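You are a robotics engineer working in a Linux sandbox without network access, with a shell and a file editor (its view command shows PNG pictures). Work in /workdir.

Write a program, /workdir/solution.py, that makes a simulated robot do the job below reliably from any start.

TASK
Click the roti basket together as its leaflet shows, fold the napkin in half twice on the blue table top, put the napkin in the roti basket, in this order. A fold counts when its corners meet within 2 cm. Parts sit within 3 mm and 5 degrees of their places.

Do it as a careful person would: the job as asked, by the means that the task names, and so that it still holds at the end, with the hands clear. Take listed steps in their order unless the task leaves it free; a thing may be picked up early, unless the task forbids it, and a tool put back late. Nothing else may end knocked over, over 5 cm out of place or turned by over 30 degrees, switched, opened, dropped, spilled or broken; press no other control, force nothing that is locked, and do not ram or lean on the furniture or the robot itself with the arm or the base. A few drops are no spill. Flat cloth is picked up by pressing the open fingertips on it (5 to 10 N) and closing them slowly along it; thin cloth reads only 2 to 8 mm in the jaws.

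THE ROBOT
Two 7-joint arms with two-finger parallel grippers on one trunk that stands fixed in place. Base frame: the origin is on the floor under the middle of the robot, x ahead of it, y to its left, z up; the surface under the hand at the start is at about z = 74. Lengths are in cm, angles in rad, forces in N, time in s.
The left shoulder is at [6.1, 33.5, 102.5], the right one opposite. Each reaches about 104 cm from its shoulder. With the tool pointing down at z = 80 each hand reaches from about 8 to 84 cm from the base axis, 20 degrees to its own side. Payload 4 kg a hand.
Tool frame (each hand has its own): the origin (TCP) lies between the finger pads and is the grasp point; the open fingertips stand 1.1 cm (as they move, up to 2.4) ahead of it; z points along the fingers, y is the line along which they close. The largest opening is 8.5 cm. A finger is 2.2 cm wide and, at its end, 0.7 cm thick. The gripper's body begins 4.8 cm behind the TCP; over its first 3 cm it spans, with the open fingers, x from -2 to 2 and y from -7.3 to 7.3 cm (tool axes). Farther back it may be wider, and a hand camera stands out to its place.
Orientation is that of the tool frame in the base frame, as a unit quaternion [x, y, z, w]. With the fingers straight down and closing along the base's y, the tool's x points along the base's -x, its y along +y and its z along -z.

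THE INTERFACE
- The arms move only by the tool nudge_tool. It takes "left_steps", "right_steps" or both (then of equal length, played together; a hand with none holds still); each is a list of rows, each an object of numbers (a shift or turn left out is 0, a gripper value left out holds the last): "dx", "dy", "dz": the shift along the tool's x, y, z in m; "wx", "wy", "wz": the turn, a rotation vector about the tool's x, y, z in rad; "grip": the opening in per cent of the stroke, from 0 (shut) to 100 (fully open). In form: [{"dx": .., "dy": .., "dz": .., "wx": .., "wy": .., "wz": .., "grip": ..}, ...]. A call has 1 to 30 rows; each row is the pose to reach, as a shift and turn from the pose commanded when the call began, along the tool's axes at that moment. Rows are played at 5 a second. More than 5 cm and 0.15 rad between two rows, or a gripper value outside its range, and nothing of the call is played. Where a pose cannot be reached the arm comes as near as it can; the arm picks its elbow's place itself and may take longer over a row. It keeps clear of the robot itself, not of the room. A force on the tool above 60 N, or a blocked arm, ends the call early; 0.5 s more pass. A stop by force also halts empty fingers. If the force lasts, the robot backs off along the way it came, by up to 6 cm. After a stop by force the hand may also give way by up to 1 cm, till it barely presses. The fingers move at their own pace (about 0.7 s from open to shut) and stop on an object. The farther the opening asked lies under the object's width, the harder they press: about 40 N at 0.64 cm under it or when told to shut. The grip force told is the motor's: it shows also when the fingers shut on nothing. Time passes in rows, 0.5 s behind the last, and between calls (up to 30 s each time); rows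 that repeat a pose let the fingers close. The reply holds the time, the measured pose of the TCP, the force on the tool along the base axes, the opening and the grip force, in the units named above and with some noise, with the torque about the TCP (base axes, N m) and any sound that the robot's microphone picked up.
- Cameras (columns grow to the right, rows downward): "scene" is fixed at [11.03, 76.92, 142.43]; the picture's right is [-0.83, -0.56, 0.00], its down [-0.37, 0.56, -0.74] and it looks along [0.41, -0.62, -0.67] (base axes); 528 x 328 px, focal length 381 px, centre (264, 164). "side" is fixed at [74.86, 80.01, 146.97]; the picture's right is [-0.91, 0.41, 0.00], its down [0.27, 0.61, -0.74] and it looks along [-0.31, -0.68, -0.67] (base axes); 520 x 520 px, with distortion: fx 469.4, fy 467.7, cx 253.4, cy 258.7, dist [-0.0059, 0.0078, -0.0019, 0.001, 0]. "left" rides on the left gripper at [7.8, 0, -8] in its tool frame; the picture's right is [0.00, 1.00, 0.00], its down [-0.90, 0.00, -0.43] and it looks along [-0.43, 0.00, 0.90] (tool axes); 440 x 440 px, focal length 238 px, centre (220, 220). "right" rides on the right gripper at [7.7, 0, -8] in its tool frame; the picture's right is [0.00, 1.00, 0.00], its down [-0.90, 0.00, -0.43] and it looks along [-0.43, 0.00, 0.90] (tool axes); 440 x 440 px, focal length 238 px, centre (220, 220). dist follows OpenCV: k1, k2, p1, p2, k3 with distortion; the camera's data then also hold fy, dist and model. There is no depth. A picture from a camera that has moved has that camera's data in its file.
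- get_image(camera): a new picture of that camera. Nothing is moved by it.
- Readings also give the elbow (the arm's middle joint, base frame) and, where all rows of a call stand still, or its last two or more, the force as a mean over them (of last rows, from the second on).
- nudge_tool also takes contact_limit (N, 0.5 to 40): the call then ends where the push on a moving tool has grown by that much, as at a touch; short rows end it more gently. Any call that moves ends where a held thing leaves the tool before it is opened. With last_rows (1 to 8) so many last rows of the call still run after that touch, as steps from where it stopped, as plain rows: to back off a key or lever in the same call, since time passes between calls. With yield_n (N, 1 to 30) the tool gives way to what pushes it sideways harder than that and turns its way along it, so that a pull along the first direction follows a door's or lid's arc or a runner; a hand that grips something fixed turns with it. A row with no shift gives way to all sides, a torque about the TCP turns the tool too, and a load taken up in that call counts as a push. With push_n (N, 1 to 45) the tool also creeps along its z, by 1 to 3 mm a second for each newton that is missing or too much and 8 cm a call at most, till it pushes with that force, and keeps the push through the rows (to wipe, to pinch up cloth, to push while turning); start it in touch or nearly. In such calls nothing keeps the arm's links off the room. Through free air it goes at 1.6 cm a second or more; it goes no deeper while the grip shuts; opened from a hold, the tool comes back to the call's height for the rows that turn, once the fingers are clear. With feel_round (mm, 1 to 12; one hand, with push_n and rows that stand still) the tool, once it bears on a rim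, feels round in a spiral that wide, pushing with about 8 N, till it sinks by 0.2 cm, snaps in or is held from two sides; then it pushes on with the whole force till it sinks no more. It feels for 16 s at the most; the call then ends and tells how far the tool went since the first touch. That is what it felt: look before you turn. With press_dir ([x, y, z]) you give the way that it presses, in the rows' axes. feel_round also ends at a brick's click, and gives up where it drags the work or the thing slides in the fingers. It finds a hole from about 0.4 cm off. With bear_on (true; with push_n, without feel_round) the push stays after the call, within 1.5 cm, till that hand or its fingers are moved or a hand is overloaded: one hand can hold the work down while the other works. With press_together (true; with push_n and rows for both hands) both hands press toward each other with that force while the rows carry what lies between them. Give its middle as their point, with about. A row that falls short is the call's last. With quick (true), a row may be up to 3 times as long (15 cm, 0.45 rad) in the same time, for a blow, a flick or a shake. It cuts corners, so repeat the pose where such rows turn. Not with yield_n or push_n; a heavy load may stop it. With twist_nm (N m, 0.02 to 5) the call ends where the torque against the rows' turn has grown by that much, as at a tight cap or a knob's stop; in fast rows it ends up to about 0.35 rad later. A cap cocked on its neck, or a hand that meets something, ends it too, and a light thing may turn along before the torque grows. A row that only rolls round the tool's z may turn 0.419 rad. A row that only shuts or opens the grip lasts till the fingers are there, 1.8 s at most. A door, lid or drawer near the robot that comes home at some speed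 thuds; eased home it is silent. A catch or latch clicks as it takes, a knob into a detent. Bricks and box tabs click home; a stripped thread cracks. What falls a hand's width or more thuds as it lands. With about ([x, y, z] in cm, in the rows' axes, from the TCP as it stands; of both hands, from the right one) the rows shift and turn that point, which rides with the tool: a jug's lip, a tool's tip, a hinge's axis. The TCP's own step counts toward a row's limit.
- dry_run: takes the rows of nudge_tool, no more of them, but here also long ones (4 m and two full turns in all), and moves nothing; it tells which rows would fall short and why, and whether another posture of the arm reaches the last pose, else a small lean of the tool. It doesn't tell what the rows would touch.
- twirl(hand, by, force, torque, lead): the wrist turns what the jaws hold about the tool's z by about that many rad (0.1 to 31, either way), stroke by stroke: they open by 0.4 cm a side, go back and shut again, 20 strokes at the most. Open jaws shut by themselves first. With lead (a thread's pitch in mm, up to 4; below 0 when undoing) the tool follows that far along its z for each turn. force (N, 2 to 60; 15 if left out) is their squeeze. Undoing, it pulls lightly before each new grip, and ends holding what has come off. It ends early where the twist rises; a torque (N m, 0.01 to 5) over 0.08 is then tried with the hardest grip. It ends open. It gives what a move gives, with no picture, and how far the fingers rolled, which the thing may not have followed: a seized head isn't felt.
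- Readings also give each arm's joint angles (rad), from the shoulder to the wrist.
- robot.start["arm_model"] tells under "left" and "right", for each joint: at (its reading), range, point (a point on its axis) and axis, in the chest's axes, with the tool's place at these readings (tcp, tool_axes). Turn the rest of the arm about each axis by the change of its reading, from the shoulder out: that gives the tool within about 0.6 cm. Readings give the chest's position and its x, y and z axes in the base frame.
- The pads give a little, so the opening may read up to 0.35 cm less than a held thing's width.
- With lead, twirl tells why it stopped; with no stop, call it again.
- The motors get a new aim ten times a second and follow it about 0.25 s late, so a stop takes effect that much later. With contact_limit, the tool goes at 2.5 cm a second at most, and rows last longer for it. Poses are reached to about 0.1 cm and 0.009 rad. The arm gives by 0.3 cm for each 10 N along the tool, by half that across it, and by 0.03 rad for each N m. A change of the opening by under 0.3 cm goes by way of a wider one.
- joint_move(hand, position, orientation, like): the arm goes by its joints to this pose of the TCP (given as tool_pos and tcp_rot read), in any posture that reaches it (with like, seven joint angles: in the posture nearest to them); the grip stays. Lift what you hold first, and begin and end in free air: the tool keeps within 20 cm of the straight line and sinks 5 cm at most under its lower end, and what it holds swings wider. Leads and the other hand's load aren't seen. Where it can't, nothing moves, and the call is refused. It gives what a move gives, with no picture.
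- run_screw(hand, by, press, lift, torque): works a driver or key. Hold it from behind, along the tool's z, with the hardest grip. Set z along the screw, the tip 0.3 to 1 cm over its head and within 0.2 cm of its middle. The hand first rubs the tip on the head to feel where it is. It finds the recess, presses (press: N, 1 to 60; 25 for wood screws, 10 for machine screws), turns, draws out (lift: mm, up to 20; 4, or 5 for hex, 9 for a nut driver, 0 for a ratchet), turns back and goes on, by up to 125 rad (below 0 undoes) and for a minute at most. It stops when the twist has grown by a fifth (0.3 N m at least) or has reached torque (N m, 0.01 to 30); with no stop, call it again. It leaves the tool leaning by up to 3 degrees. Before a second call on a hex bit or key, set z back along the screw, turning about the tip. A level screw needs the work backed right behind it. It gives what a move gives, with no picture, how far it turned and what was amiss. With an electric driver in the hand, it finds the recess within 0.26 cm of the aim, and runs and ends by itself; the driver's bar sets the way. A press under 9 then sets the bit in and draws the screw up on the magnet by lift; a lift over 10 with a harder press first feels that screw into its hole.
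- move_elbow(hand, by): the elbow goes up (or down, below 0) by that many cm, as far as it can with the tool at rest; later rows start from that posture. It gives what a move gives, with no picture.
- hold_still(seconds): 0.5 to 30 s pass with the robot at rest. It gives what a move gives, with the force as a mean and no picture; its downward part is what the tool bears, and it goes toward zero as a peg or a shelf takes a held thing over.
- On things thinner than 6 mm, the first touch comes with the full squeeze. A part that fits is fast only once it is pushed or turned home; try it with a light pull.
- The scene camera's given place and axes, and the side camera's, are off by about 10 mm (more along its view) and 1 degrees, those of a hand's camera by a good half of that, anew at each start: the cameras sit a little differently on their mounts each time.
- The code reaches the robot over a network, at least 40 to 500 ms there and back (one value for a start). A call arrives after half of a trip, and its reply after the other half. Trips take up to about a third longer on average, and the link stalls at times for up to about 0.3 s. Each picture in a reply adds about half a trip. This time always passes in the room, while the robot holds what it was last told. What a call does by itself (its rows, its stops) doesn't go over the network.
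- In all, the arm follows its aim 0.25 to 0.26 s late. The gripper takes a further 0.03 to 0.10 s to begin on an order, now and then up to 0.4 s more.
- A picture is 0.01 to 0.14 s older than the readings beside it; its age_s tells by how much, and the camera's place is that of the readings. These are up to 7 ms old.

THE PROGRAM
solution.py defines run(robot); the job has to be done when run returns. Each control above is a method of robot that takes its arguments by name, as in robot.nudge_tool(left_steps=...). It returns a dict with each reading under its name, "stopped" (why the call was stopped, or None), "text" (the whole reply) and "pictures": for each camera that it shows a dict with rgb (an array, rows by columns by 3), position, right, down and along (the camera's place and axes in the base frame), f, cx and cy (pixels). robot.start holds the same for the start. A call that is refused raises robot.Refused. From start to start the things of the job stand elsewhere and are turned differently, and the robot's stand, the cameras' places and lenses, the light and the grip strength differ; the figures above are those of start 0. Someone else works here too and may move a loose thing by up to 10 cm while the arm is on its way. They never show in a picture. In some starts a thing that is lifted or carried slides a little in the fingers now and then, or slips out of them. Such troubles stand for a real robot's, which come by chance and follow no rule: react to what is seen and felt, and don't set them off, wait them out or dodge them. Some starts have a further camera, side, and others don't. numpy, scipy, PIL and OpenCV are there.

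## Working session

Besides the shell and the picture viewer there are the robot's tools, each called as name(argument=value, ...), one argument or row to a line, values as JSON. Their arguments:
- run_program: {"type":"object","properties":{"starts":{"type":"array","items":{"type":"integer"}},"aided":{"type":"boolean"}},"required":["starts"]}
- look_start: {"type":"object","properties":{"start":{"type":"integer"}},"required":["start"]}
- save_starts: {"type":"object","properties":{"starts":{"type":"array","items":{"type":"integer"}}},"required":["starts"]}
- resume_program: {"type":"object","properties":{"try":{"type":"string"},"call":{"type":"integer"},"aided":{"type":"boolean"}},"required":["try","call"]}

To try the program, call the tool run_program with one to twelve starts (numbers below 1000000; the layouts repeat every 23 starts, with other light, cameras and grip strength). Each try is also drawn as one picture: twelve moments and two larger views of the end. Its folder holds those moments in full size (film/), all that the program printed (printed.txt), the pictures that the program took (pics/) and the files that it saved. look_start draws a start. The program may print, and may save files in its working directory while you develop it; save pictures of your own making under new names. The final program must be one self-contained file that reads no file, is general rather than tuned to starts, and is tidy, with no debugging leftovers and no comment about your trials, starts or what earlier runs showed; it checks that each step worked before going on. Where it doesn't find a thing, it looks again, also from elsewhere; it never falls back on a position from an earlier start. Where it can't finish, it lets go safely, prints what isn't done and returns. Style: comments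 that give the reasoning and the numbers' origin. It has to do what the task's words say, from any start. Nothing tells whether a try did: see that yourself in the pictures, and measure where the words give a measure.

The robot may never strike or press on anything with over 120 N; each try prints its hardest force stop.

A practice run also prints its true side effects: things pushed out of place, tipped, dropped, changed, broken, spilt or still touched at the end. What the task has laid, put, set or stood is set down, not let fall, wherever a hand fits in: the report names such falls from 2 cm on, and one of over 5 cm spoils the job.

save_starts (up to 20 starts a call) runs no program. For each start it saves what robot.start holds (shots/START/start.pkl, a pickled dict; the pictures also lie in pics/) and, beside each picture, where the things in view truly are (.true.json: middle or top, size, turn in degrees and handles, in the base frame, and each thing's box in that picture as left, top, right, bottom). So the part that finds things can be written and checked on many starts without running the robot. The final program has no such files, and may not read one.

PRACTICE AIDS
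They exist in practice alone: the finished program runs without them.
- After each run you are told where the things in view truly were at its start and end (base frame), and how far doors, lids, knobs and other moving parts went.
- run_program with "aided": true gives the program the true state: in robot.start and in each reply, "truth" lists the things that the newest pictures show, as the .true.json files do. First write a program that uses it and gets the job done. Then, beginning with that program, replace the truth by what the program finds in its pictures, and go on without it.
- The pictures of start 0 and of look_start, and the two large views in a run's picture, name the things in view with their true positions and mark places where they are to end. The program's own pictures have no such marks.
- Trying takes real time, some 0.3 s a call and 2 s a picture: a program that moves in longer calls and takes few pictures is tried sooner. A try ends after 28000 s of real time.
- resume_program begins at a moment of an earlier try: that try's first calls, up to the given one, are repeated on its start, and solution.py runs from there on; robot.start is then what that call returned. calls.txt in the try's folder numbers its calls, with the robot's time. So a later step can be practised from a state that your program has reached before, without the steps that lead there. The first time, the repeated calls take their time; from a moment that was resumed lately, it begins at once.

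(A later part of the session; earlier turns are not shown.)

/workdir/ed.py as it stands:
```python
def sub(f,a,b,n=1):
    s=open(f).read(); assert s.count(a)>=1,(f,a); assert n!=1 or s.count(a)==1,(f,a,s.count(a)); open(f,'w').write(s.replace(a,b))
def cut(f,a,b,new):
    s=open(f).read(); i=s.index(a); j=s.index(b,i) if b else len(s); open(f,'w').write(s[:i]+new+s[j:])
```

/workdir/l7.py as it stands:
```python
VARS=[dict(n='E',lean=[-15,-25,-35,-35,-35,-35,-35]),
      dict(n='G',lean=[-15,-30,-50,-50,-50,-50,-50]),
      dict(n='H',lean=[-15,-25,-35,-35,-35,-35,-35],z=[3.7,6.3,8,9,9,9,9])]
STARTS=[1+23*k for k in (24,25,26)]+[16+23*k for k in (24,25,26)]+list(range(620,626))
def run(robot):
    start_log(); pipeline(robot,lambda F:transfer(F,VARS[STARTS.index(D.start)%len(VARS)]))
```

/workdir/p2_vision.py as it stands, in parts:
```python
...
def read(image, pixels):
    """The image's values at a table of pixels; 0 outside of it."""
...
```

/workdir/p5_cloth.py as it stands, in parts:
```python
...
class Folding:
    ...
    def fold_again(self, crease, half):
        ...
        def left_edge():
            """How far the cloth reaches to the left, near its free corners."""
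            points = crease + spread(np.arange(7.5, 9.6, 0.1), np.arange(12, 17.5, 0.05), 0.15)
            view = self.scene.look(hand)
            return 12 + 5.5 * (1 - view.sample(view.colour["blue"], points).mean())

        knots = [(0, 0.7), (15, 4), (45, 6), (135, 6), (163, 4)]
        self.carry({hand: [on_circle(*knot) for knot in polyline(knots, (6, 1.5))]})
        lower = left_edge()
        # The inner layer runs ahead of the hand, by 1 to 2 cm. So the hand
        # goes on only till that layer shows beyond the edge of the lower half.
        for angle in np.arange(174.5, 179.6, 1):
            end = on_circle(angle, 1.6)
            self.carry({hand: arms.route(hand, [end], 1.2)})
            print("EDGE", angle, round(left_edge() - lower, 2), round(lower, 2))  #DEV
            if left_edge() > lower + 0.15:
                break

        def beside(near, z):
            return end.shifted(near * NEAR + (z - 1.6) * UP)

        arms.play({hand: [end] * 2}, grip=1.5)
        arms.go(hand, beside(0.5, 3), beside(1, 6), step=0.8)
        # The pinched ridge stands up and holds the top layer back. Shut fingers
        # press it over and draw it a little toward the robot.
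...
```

```bash
cd /workdir && cat p1_motion.py
```

```text
import itertools
import time
from collections import namedtuple

import cv2
import numpy as np
from scipy.optimize import least_squares
from scipy.spatial.transform import Rotation

HANDS = ("left", "right")
UP = np.array([0.0, 0.0, 1.0])
TABLE = 74.0            # height of the table top, from the task sheet
TIP = 2.42              # nearly shut fingertips ahead of the TCP, by touch
STROKE = 8.53           # opening at grip 100
ROW_SHIFT = 4.5         # a row may shift 5 cm and turn 0.15 rad
ROW_TURN = 0.14
REACH = 72.0            # shoulder to wrist: 73.5 stretched, less a reserve
CAMERA = np.array([7.7, 0, -8])     # a hand's camera in the tool's frame,
SIGHT = np.array([-0.43, 0, 0.9])   # and the way it looks
CRUISE = 91.0           # the open fingers then clear the basket's handles


class Trouble(Exception):
    """A step did not work."""


class Mishap(Trouble):
    """A thing is not where it was thought to be; a new look may mend that."""


# ------------------------------------------------------------------ geometry

def unit(v):
    return np.asarray(v, float) / np.linalg.norm(v)


def heading(degrees):
    a = np.radians(degrees)
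    return np.array([np.cos(a), np.sin(a), 0.0])


def azimuth(v):
    return np.degrees(np.arctan2(v[1], v[0]))


def wrap(degrees, period=360.0):
    return (degrees + period / 2) % period - period / 2


def turn(axis, degrees):
    return Rotation.from_rotvec(unit(axis) * np.radians(degrees)).as_matrix()


def at_height(p, z):
    return np.array([p[0], p[1], z])


def down(side, lean=0.0, toward=None):
    """Tool axes with the fingers down and the camera on the azimuth `side`.

    The fingers then swing by `lean` degrees to the azimuth `toward`, which is
    the camera's side if left out."""
    x = heading(side)
    axes = np.column_stack([x, np.cross(-UP, x), -UP])
    way = x if toward is None else heading(toward)
    return turn(np.cross(way, UP), lean) @ axes


class Pose:
    """A place `p` and axes `R`; a @ b is b, given in a's frame."""

    def __init__(self, p, R):
        self.p, self.R = np.array(p, float), np.array(R, float)

    def __matmul__(self, other):
        return Pose(self.point(other.p), self.R @ other.R)

    def point(self, local):
        return self.p + np.asarray(local, float) @ self.R.T

    def local(self, point):
        return (np.asarray(point, float) - self.p) @ self.R

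    def inverse(self):
        return Pose(-self.p @ self.R, self.R.T)

    def shifted(self, by):
        return Pose(self.p + by, self.R)

    def backed(self, cm):
        return self.shifted(-cm * self.R[:, 2])

    @property
    def yaw(self):
        return azimuth(self.R[:, 0])


class Rough(Pose):
    """The pose of a part that has fallen; it is known to a few mm only."""


def flat(x, y, yaw, z=TABLE):
    return Pose([x, y, z], turn(UP, yaw))


def tip_ahead(opening):
    """The fingertips draw back as the fingers open (measured by touch)."""
    return np.interp(opening, [1.7, 3.0, 5.1, 7.3, STROKE], [TIP, 2.35, 2.06, 1.54, 1.08])


def tips_at(point, axes):
    return Pose(point, axes).backed(TIP)


def between(a, b, step=ROW_SHIFT, extra_turns=0, rows=1):
    """Poses on the straight way from a to b. The tool's z swings the short
    way; the roll about it can take whole turns more or less."""
    normal = np.cross(a.R[:, 2], b.R[:, 2])
    sine = np.linalg.norm(normal)
    swing = normal / max(sine, 1e-9) * np.arctan2(sine, a.R[:, 2] @ b.R[:, 2])
    swung = Rotation.from_rotvec(swing).as_matrix() @ a.R
    roll = Rotation.from_matrix(swung.T @ b.R).as_rotvec()[2]
    roll += 2 * np.pi * extra_turns
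    count = max(rows, np.linalg.norm(b.p - a.p) / step,
                np.hypot(np.linalg.norm(swing), roll) / ROW_TURN)
    count = int(np.ceil(count))
    return [Pose(a.p + (b.p - a.p) * f,
                 Rotation.from_rotvec(swing * f).as_matrix() @ a.R
                 @ Rotation.from_rotvec([0, 0, roll * f]).as_matrix())
            for f in np.arange(1, count + 1) / count]


# ---------------------------------------------------------------------- arms

class Arms:
    """Moves the hands to poses in the base frame."""

    def __init__(self, robot):
        self.robot = robot
        self.reply = robot.start
        self.snaps = 0      # how many times a part was heard to snap in
        self.aim = {hand: self.pose(hand) for hand in HANDS}
        self.shoulder, self.roll_sign = {}, {}
        for hand in HANDS:
            model = robot.start["arm_model"][hand]
            joint = np.array(model["point"])
            self.shoulder[hand] = joint[1] + robot.start["chest position"]
            self.upper_arm = np.linalg.norm(joint[3] - joint[1])
            self.forearm = np.linalg.norm(joint[5] - joint[3])
            self.hand_length = np.linalg.norm(model["tcp"] - joint[5])
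            # The right arm counts its last joint the other way round.
            self.roll_sign[hand] = np.sign(np.dot(model["axis"][6], -UP))

    def pose(self, hand):
        axes = Rotation.from_quat(self.reply[hand + "_tcp_rot"]).as_matrix()
        return Pose(self.reply[hand + "_tool_pos"], axes)

    def opening(self, hand):
        return self.reply[hand + "_opening"]

    def posture(self, hand, pose):
        """Shoulder-to-wrist distance, wrist bend and wrist roll (degrees) of
        the arm at this pose, with the elbow straight up."""
        wrist = pose.backed(self.hand_length).p
        span = np.linalg.norm(wrist - self.shoulder[hand])
        along = (wrist - self.shoulder[hand]) / span
        a, b = self.upper_arm, self.forearm
        d = np.clip(span, a - b + 0.1, a + b - 0.1)
        foot = (a * a - b * b + d * d) / (2 * d)
        rise = unit(UP - along * along[2]) * np.sqrt(a * a - foot * foot)
        fore = unit((d - foot) * along - rise) @ pose.R
        return span, np.degrees(np.arccos(fore[2])), -azimuth(fore)

    def strain(self, hand, pose):
        """Near 0 for an easy pose, over 1 for one at the arm's limits."""
        span, bend, roll = self.posture(hand, pose)
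        # The elbow folds to 24 cm, the wrist bends 117 and rolls 175 degrees;
        # past 150 the arm swings its elbow far out to spare the wrist.
        # A nearly straight wrist has to spin fast for a small move.
        return max((span - REACH + 6) / 6, (31 - span) / 5, (bend - 102) / 12,
                   (25 - bend) / 18, (abs(roll) - 110) / 45, 0.0)

    def unwind(self, hand, pose):
        """Goes by the joints to a pose in free air, ending elbow up."""
        span, bend, roll = self.posture(hand, pose)
        way = azimuth(pose.backed(self.hand_length).p - self.shoulder[hand])
        sign = self.roll_sign[hand]
        like = np.radians([-sign * way, 35, 0, 75, 0, bend, sign * roll])
        self.reply = self.robot.joint_move(
            hand=hand, position=pose.p.tolist(), like=like.tolist(),
            orientation=Rotation.from_matrix(pose.R).as_quat().tolist())
        self.aim[hand] = self.pose(hand)

    def route(self, hand, goals, step=ROW_SHIFT):
        """Poses through the goals, rolling the way that the wrist can go."""
        here = self.pose(hand)
        joint = self.reply[hand + "_joint angles"][6] * self.roll_sign[hand]
        roll = np.degrees(joint)
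        roll += wrap(self.posture(hand, here)[2] - roll)
        poses = []
        for goal in goals:
            for pose in between(here, goal):
                roll += wrap(self.posture(hand, pose)[2] - roll)
            # A little overwinding is better than a whole turn on a short way.
            turns = -round(roll / 360) if abs(roll) > 190 else 0
            poses += between(here, goal, step, turns)
            here, roll = goal, roll + 360 * turns
        return poses

    def nudge(self, **arguments):
        self.reply = self.robot.nudge_tool(**arguments)
        self.aim = {hand: self.pose(hand) for hand in HANDS}
        self.snaps += any("heard" in line and "snap" in line
                          for line in self.reply["text"].splitlines())

    def play(self, paths, grip=None, **options):
        """Runs the hands through lists of poses of equal length. Returns
        whether they got to the end."""
        count = len(next(iter(paths.values())))
        done = 0
        while done < count:
            # 21 rows turn less than half a turn, so no rotation vector flips.
            batch = min(21, count - done)
            starts = {hand: self.aim[hand] for hand in paths}
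            lead = max(len(between(starts[h], paths[h][done])) for h in paths)
            if lead > 1:
                batch = 1
            steps, ends = {}, {}
            for hand, start in starts.items():
                poses = between(start, paths[hand][done], rows=lead)
                poses = (poses + paths[hand][done + 1:done + batch])[:21]
                steps[hand + "_steps"] = [self.row(start, pose, grip)
                                          for pose in poses]
                ends[hand] = poses[-1]
            self.nudge(**steps, **options)
            if self.reply["stopped"] or "out of reach" in self.reply["text"]:
                return False
            # Rows count from the commanded pose, which each move misses anew
            # by about 0.05 cm. So the readings correct it only by a quarter.
            for hand, end in ends.items():
                told = self.pose(hand)
                if np.linalg.norm(told.p - end.p) < 0.25 and "push_n" not in options:
                    self.aim[hand] = between(end, told, rows=4)[0]
            done += batch if lead <= 21 else 0
        return True

    @staticmethod
    def row(start, pose, grip):
        step = start.inverse() @ pose
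        numbers = [*step.p / 100, *Rotation.from_matrix(step.R).as_rotvec()]
        row = dict(zip(("dx", "dy", "dz", "wx", "wy", "wz"), map(float, numbers)))
        if grip is not None:
            row["grip"] = float(min(100, 100 * grip / STROKE))
        return row

    def move(self, hand, *goals, step=ROW_SHIFT, **options):
        return self.play({hand: self.route(hand, goals, step)}, **options)

    def move_both(self, goals, step=ROW_SHIFT, **options):
        """Straight to the goals, all hands in the same time."""
        rows = max(len(between(self.pose(h), g, step)) for h, g in goals.items())
        return self.play({h: between(self.pose(h), g, step, rows=rows)
                          for h, g in goals.items()}, **options)

    def grip(self, hands, opening):
        row = {"grip": float(min(100, 100 * opening / STROKE))}
        aim = self.aim
        self.nudge(**{hand + "_steps": [row] for hand in hands})
        if not self.reply["stopped"]:
            self.aim = aim

    def go(self, hand, *goals, **options):
        """A move through free air, which has to succeed."""
        if not self.move(hand, *goals, **options):
            self.fail(hand)

    def fail(self, hand):
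        why = self.reply["stopped"] or "the pose is out of reach"
        if "left the tool" in why:
            raise Mishap("it slipped out of the fingers")
        raise Trouble(f"the {hand} hand did not get there: {why}")

    def let_go(self, hand, gape):
        self.grip([hand], gape)
        self.go(hand, self.pose(hand).backed(4.5), step=1.5)

    def put_down(self, hand):
        """Lowers whatever the hand may still hold till it touches, and lets go."""
        if self.opening(hand) < STROKE - 0.5:
            if self.reply[hand + "_grasp_force"] > 10 and self.opening(hand) > 0.1:
                tool = self.pose(hand)
                self.move(hand, Pose(at_height(tool.p, TABLE), tool.R), step=0.4, contact_limit=2)
            self.let_go(hand, np.clip(self.opening(hand) + 1.2, 2.4, STROKE))

    def travel(self, hand, goal, grip=None):
        """To a pose by way of the air above the things. The hand backs along
        its fingers, or rises and rights itself if that is easier on the arm."""
        def raised(pose):
            if pose.p[2] >= CRUISE:
                return pose
            return min(pose.backed((pose.p[2] - CRUISE) / pose.R[2, 2]),
                       Pose(at_height(pose.p, CRUISE), down(pose.yaw)),
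                       key=lambda way: max(0.85, self.strain(hand, way)))

        there = self.move(hand, raised(self.pose(hand)), raised(goal), goal, grip=grip)
        if self.reply["stopped"]:
            self.fail(hand)
        # The arm may have drifted into a posture that doesn't reach the goal,
        # or flipped its shoulder over, whose first joint then soon runs out.
        if not there or self.reply[hand + "_joint angles"][1] < -0.4:
            self.go(hand, raised(self.pose(hand)))
            self.unwind(hand, raised(goal).backed(5))
            self.go(hand, goal, grip=grip)
```

```bash
cd /workdir && ./S2 054 | cut -c1-220; ./S2 053 | cut -c1-260
```

```text
# 553 L1 'E' top 75.6 d [26.72 26.83] op [0.21, 0.21] 174.5:0.03 175.5:0.01 176.5:0.04 177.5:0.11 178.5:0.3  SIDES (16.0, 15.4) 
FAIL 'left'
flat max 1.1 t [-0.7 -0.2 0.3] r [-0.3 -0.1 -0.7]|
# 568 L16 'E' top 75.6 d [26.76 26.75] op [0.2, 0.19] 174.5:0.05 175.5:0.07 176.5:0.05 177.5:0.15  SIDES (16.0, 15.3) 
FAIL 'left'
flat max 1.4 t [-1. -0.3 0.3] r [-0.3 -0.2 -0.7]|
# 576 L1 'G' top 75.6 d [26.62 27.02] op [0.16, 0.16] 174.5:0.06 175.5:0.14 176.5:0.23  SIDES (16.2, 15.7) 
FAIL 'left'
flat max 1.7 t [-1.3 -0.6 0.3] r [-0.2 0.1 -0.7]|
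# 591 L16 'G' top 75.6 d [26.62 27.02] op [0.15, 0.15] 174.5:0.19  SIDES (16.2, 15.7) 
FAIL 'left'
flat max 2.2 t [-1.5 -0.7 0.6] r [-0.2 0.1 -0.7]|
# 599 L1 'H' top 75.6 d [26.71 26.92] op [0.19, 0.16] 174.5:0.13 175.5:0.15 176.5:0.28  SIDES (16.2, 15.6) 
FAIL 'left'
flat max 1.4 t [-1.2 -0.4 0.2] r [-0.2 0.1 -0.7]|
# 614 L16 'H' top 75.6 d [26.73 26.83] op [0.15, 0.16] 174.5:0.75  SIDES (16.1, 15.7) 
FAIL 'left'
flat max 1.4 t [-1.1 -0.1 0.2] r [-0. 0.4 -0.6]|
# 620 L22 'E' top 75.6 d [26.4  27.1 ] op [0.23, 0.21] 174.5:0.02 175.5:0.05 176.5:0.07 177.5:0.27  SIDES (16.3, 15.5) 
FAIL 'left'
flat max 1.6 t [-1. -0.4 0.5] r [-0.2 0.1 -0.6]|
# 621 L0 'G' top 75.6 d [26.9  26.91] op [0.17, 0.22] 174.5:0.05 175.5:0.03 176.5:0.14 177.5:0.32  SIDES (16.1, 15.4) 
FAIL 'left'
flat max 1.4 t [-1. -0.2 0.3] r [-0.3 -0.1 -0.7]|
# 622 L1 'H' top 75.6 d [26.82 26.62] op [0.16, 0.17] 174.5:0.02 175.5:0.01 176.5:0.01 177.5:0.02 178.5:0.16  SIDES (16.0, 15.2) 
FAIL 'left'
flat max 1.1 t [-0.5 0.2 0.6] r [-0.7 -0.5 -0.8]|
# 623 L2 'E' top 75.6 d [26.61 26.91] op [0.22, 0.19] 174.5:-0.0 175.5:-0.01 176.5:0.09 177.5:0.23  SIDES (16.0, 15.4) 
FAIL 'left'
flat max 1.2 t [-0.9 -0.3 0.2] r [-0.2 -0. -0.6]|
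# 624 L3 'G' top 75.6 d [26.41 26.91] op [0.19, 0.22] 174.5:0.04 175.5:0.03 176.5:0.12 177.5:0.19  SIDES (16.1, 15.0) 
FAIL 'left'
flat max 1.4 t [-0.9 -0.2 0.4] r [-0.5 -0.2 -0.7]|
# 625 L4 'H' top 75.6 d [26.62 27.32] op [0.21, 0.19] 174.5:0.09 175.5:0.17 176.5:0.41  SIDES (16.0, 15.4) 
FAIL 'left'
flat max 1.2 t [-0.8 0.3 0.3] r [-0.5 -0.3 -0.7]|
# 504 L21 'A' top 75.6 d [26.72 27.32] op [0.2, 0.19]  
flat max 1.3 t [-0.8 -0.1 0.5] r [-0.6 -0.4 -0.7]|end max 0.8 t [-0. 0.5 0.6] r [-0.6 -0.5 -0.5]| 18:-0.3 14:-0.2 10:-0.3 8:-0.1 6:0.2 4:0.1 2:0.6 0:0.6 -4:0.7 -7:0.4
# 505 L22 'B' top 75.6 d [26.72 26.72] op [0.24, 0.17]  
flat max 0.8 t [-0.1 0.6 0.5] r [-0.3 -0.1 -0.6]|end max 1.0 t [0.7 0.6 0.5] r [-0.7 -0.3 -0.6]| 18:0.4 14:0.4 10:0.5 8:0.5 6:0.5 4:0.6 2:0.7 0:0.6 -4:0.6 -7:0.6
# 506 L0 'C' top 75.6 d [26.61 26.71] op [0.18, 0.21]  
flat max 1.6 t [0.3 1.1 0.1] r [ 0.3 0.6 -0.7]|end max 1.6 t [1.1 1.6 0.7] r [ 0.3 0.3 -0.8]| 18:1.2 14:1.1 10:1.3 8:1.1 6:1.2 4:1.3 2:1.5 0:1.8 -4:1.1 -7:1.6
# 507 L1 'D' top 76.1 d [26.7  24.6 ] op [0.14, 0.16]  
flat max 5.0 t [ 0.5 4.3 -0.7] r [-1. -0.8 -1.5]|end max 6.2 t [ 1.6 5.7 -0.5] r [-0.9 -1.3 -1.4]| 18:4.2 14:4.2 10:4.6 8:4.6 6:4.6 4:4.8 2:5.2 0:5.5 -4:4.9 -7:5.6
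# 508 L2 'E' top 75.6 d [26.61 27.01] op [0.21, 0.2]  
flat max 0.8 t [-0.2 0.6 0.4] r [-0.2 0. -0.6]|end max 1.1 t [0.6 1.1 0.6] r [-0.2 -0. -0.5]| 18:0.5 14:0.5 10:0.9 8:0.8 6:0.9 4:0.7 2:1.2 0:1.2 -4:1.1 -7:1.
# 509 L3 'F' top 75.6 d [26.71 26.81] op [0.21, 0.17]  
FAIL the right hand did not get there: stopped in row 4 (right hand): the arm was blocked (upper arm on something outside); the commanded pose is now 
flat max 0.8 t [-0.4 0.3 0.2] r [-0.2 0. -0.6]| 18:0. 14:0.1 10:1.3 8:1.6
# 510 L4 'A' top 75.6 d [26.42 27.32] op [0.16, 0.16]  
flat max 1.0 t [-0.4 0.6 0.5] r [-0.6 -0.4 -0.8]|end max 1.0 t [0.2 0.8 0.6] r [-0.6 -0.6 -0.6]| 18:0.5 14:0.5 10:0.4 8:0.5 6:0.5 4:0.4 2:1. 0:1.1 -4:1.1 -7:0.9
# 511 L5 'B' top 75.5 d [26.9  26.9 ] op [0.18, 0.21]  
flat max 1.2 t [-0.5 0.4 0.6] r [-0.4 -0.2 -0.8]|end max 1.2 t [0.7 1.1 0.5] r [-0.8 -0.5 -0.7]| 18:0.2 14:0.1 10:0.8 8:1.2 6:1.2 4:1.3 2:1.2 0:1.2 -4:1.2 -7:1.2
# 512 L6 'C' top 75.6 d [26.7  26.8 ] op [0.19, 0.19]  
flat max 1.4 t [-0. 1.1 0.2] r [ 0.3 0.4 -0.6]|end max 1.9 t [0.9 1.8 0.5] r [-0.6 -0.4 -1. ]| 18:1.1 14:1.1 10:1.1 8:1. 6:1.1 4:1.2 2:1.6 0:1.9 -4:1.4 -7:1.7
# 513 L7 'D' top 75.6 d [26.55 27.25] op [0.2, 0.2]  
flat max 1.8 t [0.7 1.8 0.2] r [-0.3 -0. -0.6]|end max 2.7 t [1.6 2.6 0.6] r [-1.3 -0.6 -0.6]| 18:1.5 14:1.5 10:1.9 8:2.1 6:2.1 4:2.1 2:2.3 0:2. -4:2. -7:2.6
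# 514 L8 'E' top 75.6 d [26.66 27.27] op [0.18, 0.17]  
flat max 1.3 t [0.2 1.3 0.3] r [-0.3 -0.3 -0.7]|end max 1.4 t [0.2 1.3 0.4] r [-0.4 -0.2 -0.5]| 18:1.3 14:1.3 10:1.2 8:1.2 6:1.2 4:1. 2:1.4 0:1.5 -4:1.5 -7:1.4
# 515 L9 'F' top 75.6 d [26.81 26.71] op [0.16, 0.2]  
flat max 0.9 t [-0.4 0.4 0.3] r [-0.6 -0.4 -0.8]|end max 4.3 t [2.7 3.8 0.6] r [-2.2 -1.9 -0.7]| 18:0.2 14:0.4 10:2.3 8:3.2 6:3.2 4:3.1 2:3.4 0:2.4 -4:3.7 -7:3.4
```

```bash
cd /workdir && python - <<'E'
from ed import *
import re
s=open('p5_cloth.py').read()
s=s.replace("np.arange(174.5, 179.6, 1)","np.arange(175.5, 179.6, 1)").replace("lower + 0.15","lower + 0.33")
s=s.replace('''            print("EDGE", angle, round(left_edge() - lower, 2), round(lower, 2))  #DEV
            if left_edge() > lower + 0.33:
''','''            beyond = left_edge() - lower
            print("EDGE", angle, round(beyond, 2), round(lower, 2))  #DEV
            if beyond > 0.33:
''')
open('p5_cloth.py','w').write(s)
s=open('l7.py').read()
s=re.sub(r"STARTS=.*","STARTS=list(range(626,638))",s)
open('l7.py','w').write(s)
E
grep -n "beyond" p5_cloth.py; cat lab.py tr.py l7.py > _m.py; sh build.sh _m.py
```

```text
215:        # goes on only till that layer shows beyond the edge of the lower half.
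219:            beyond = left_edge() - lower
220:            print("EDGE", angle, round(beyond, 2), round(lower, 2))  #DEV
221:            if beyond > 0.33:
2234 solution.py
```

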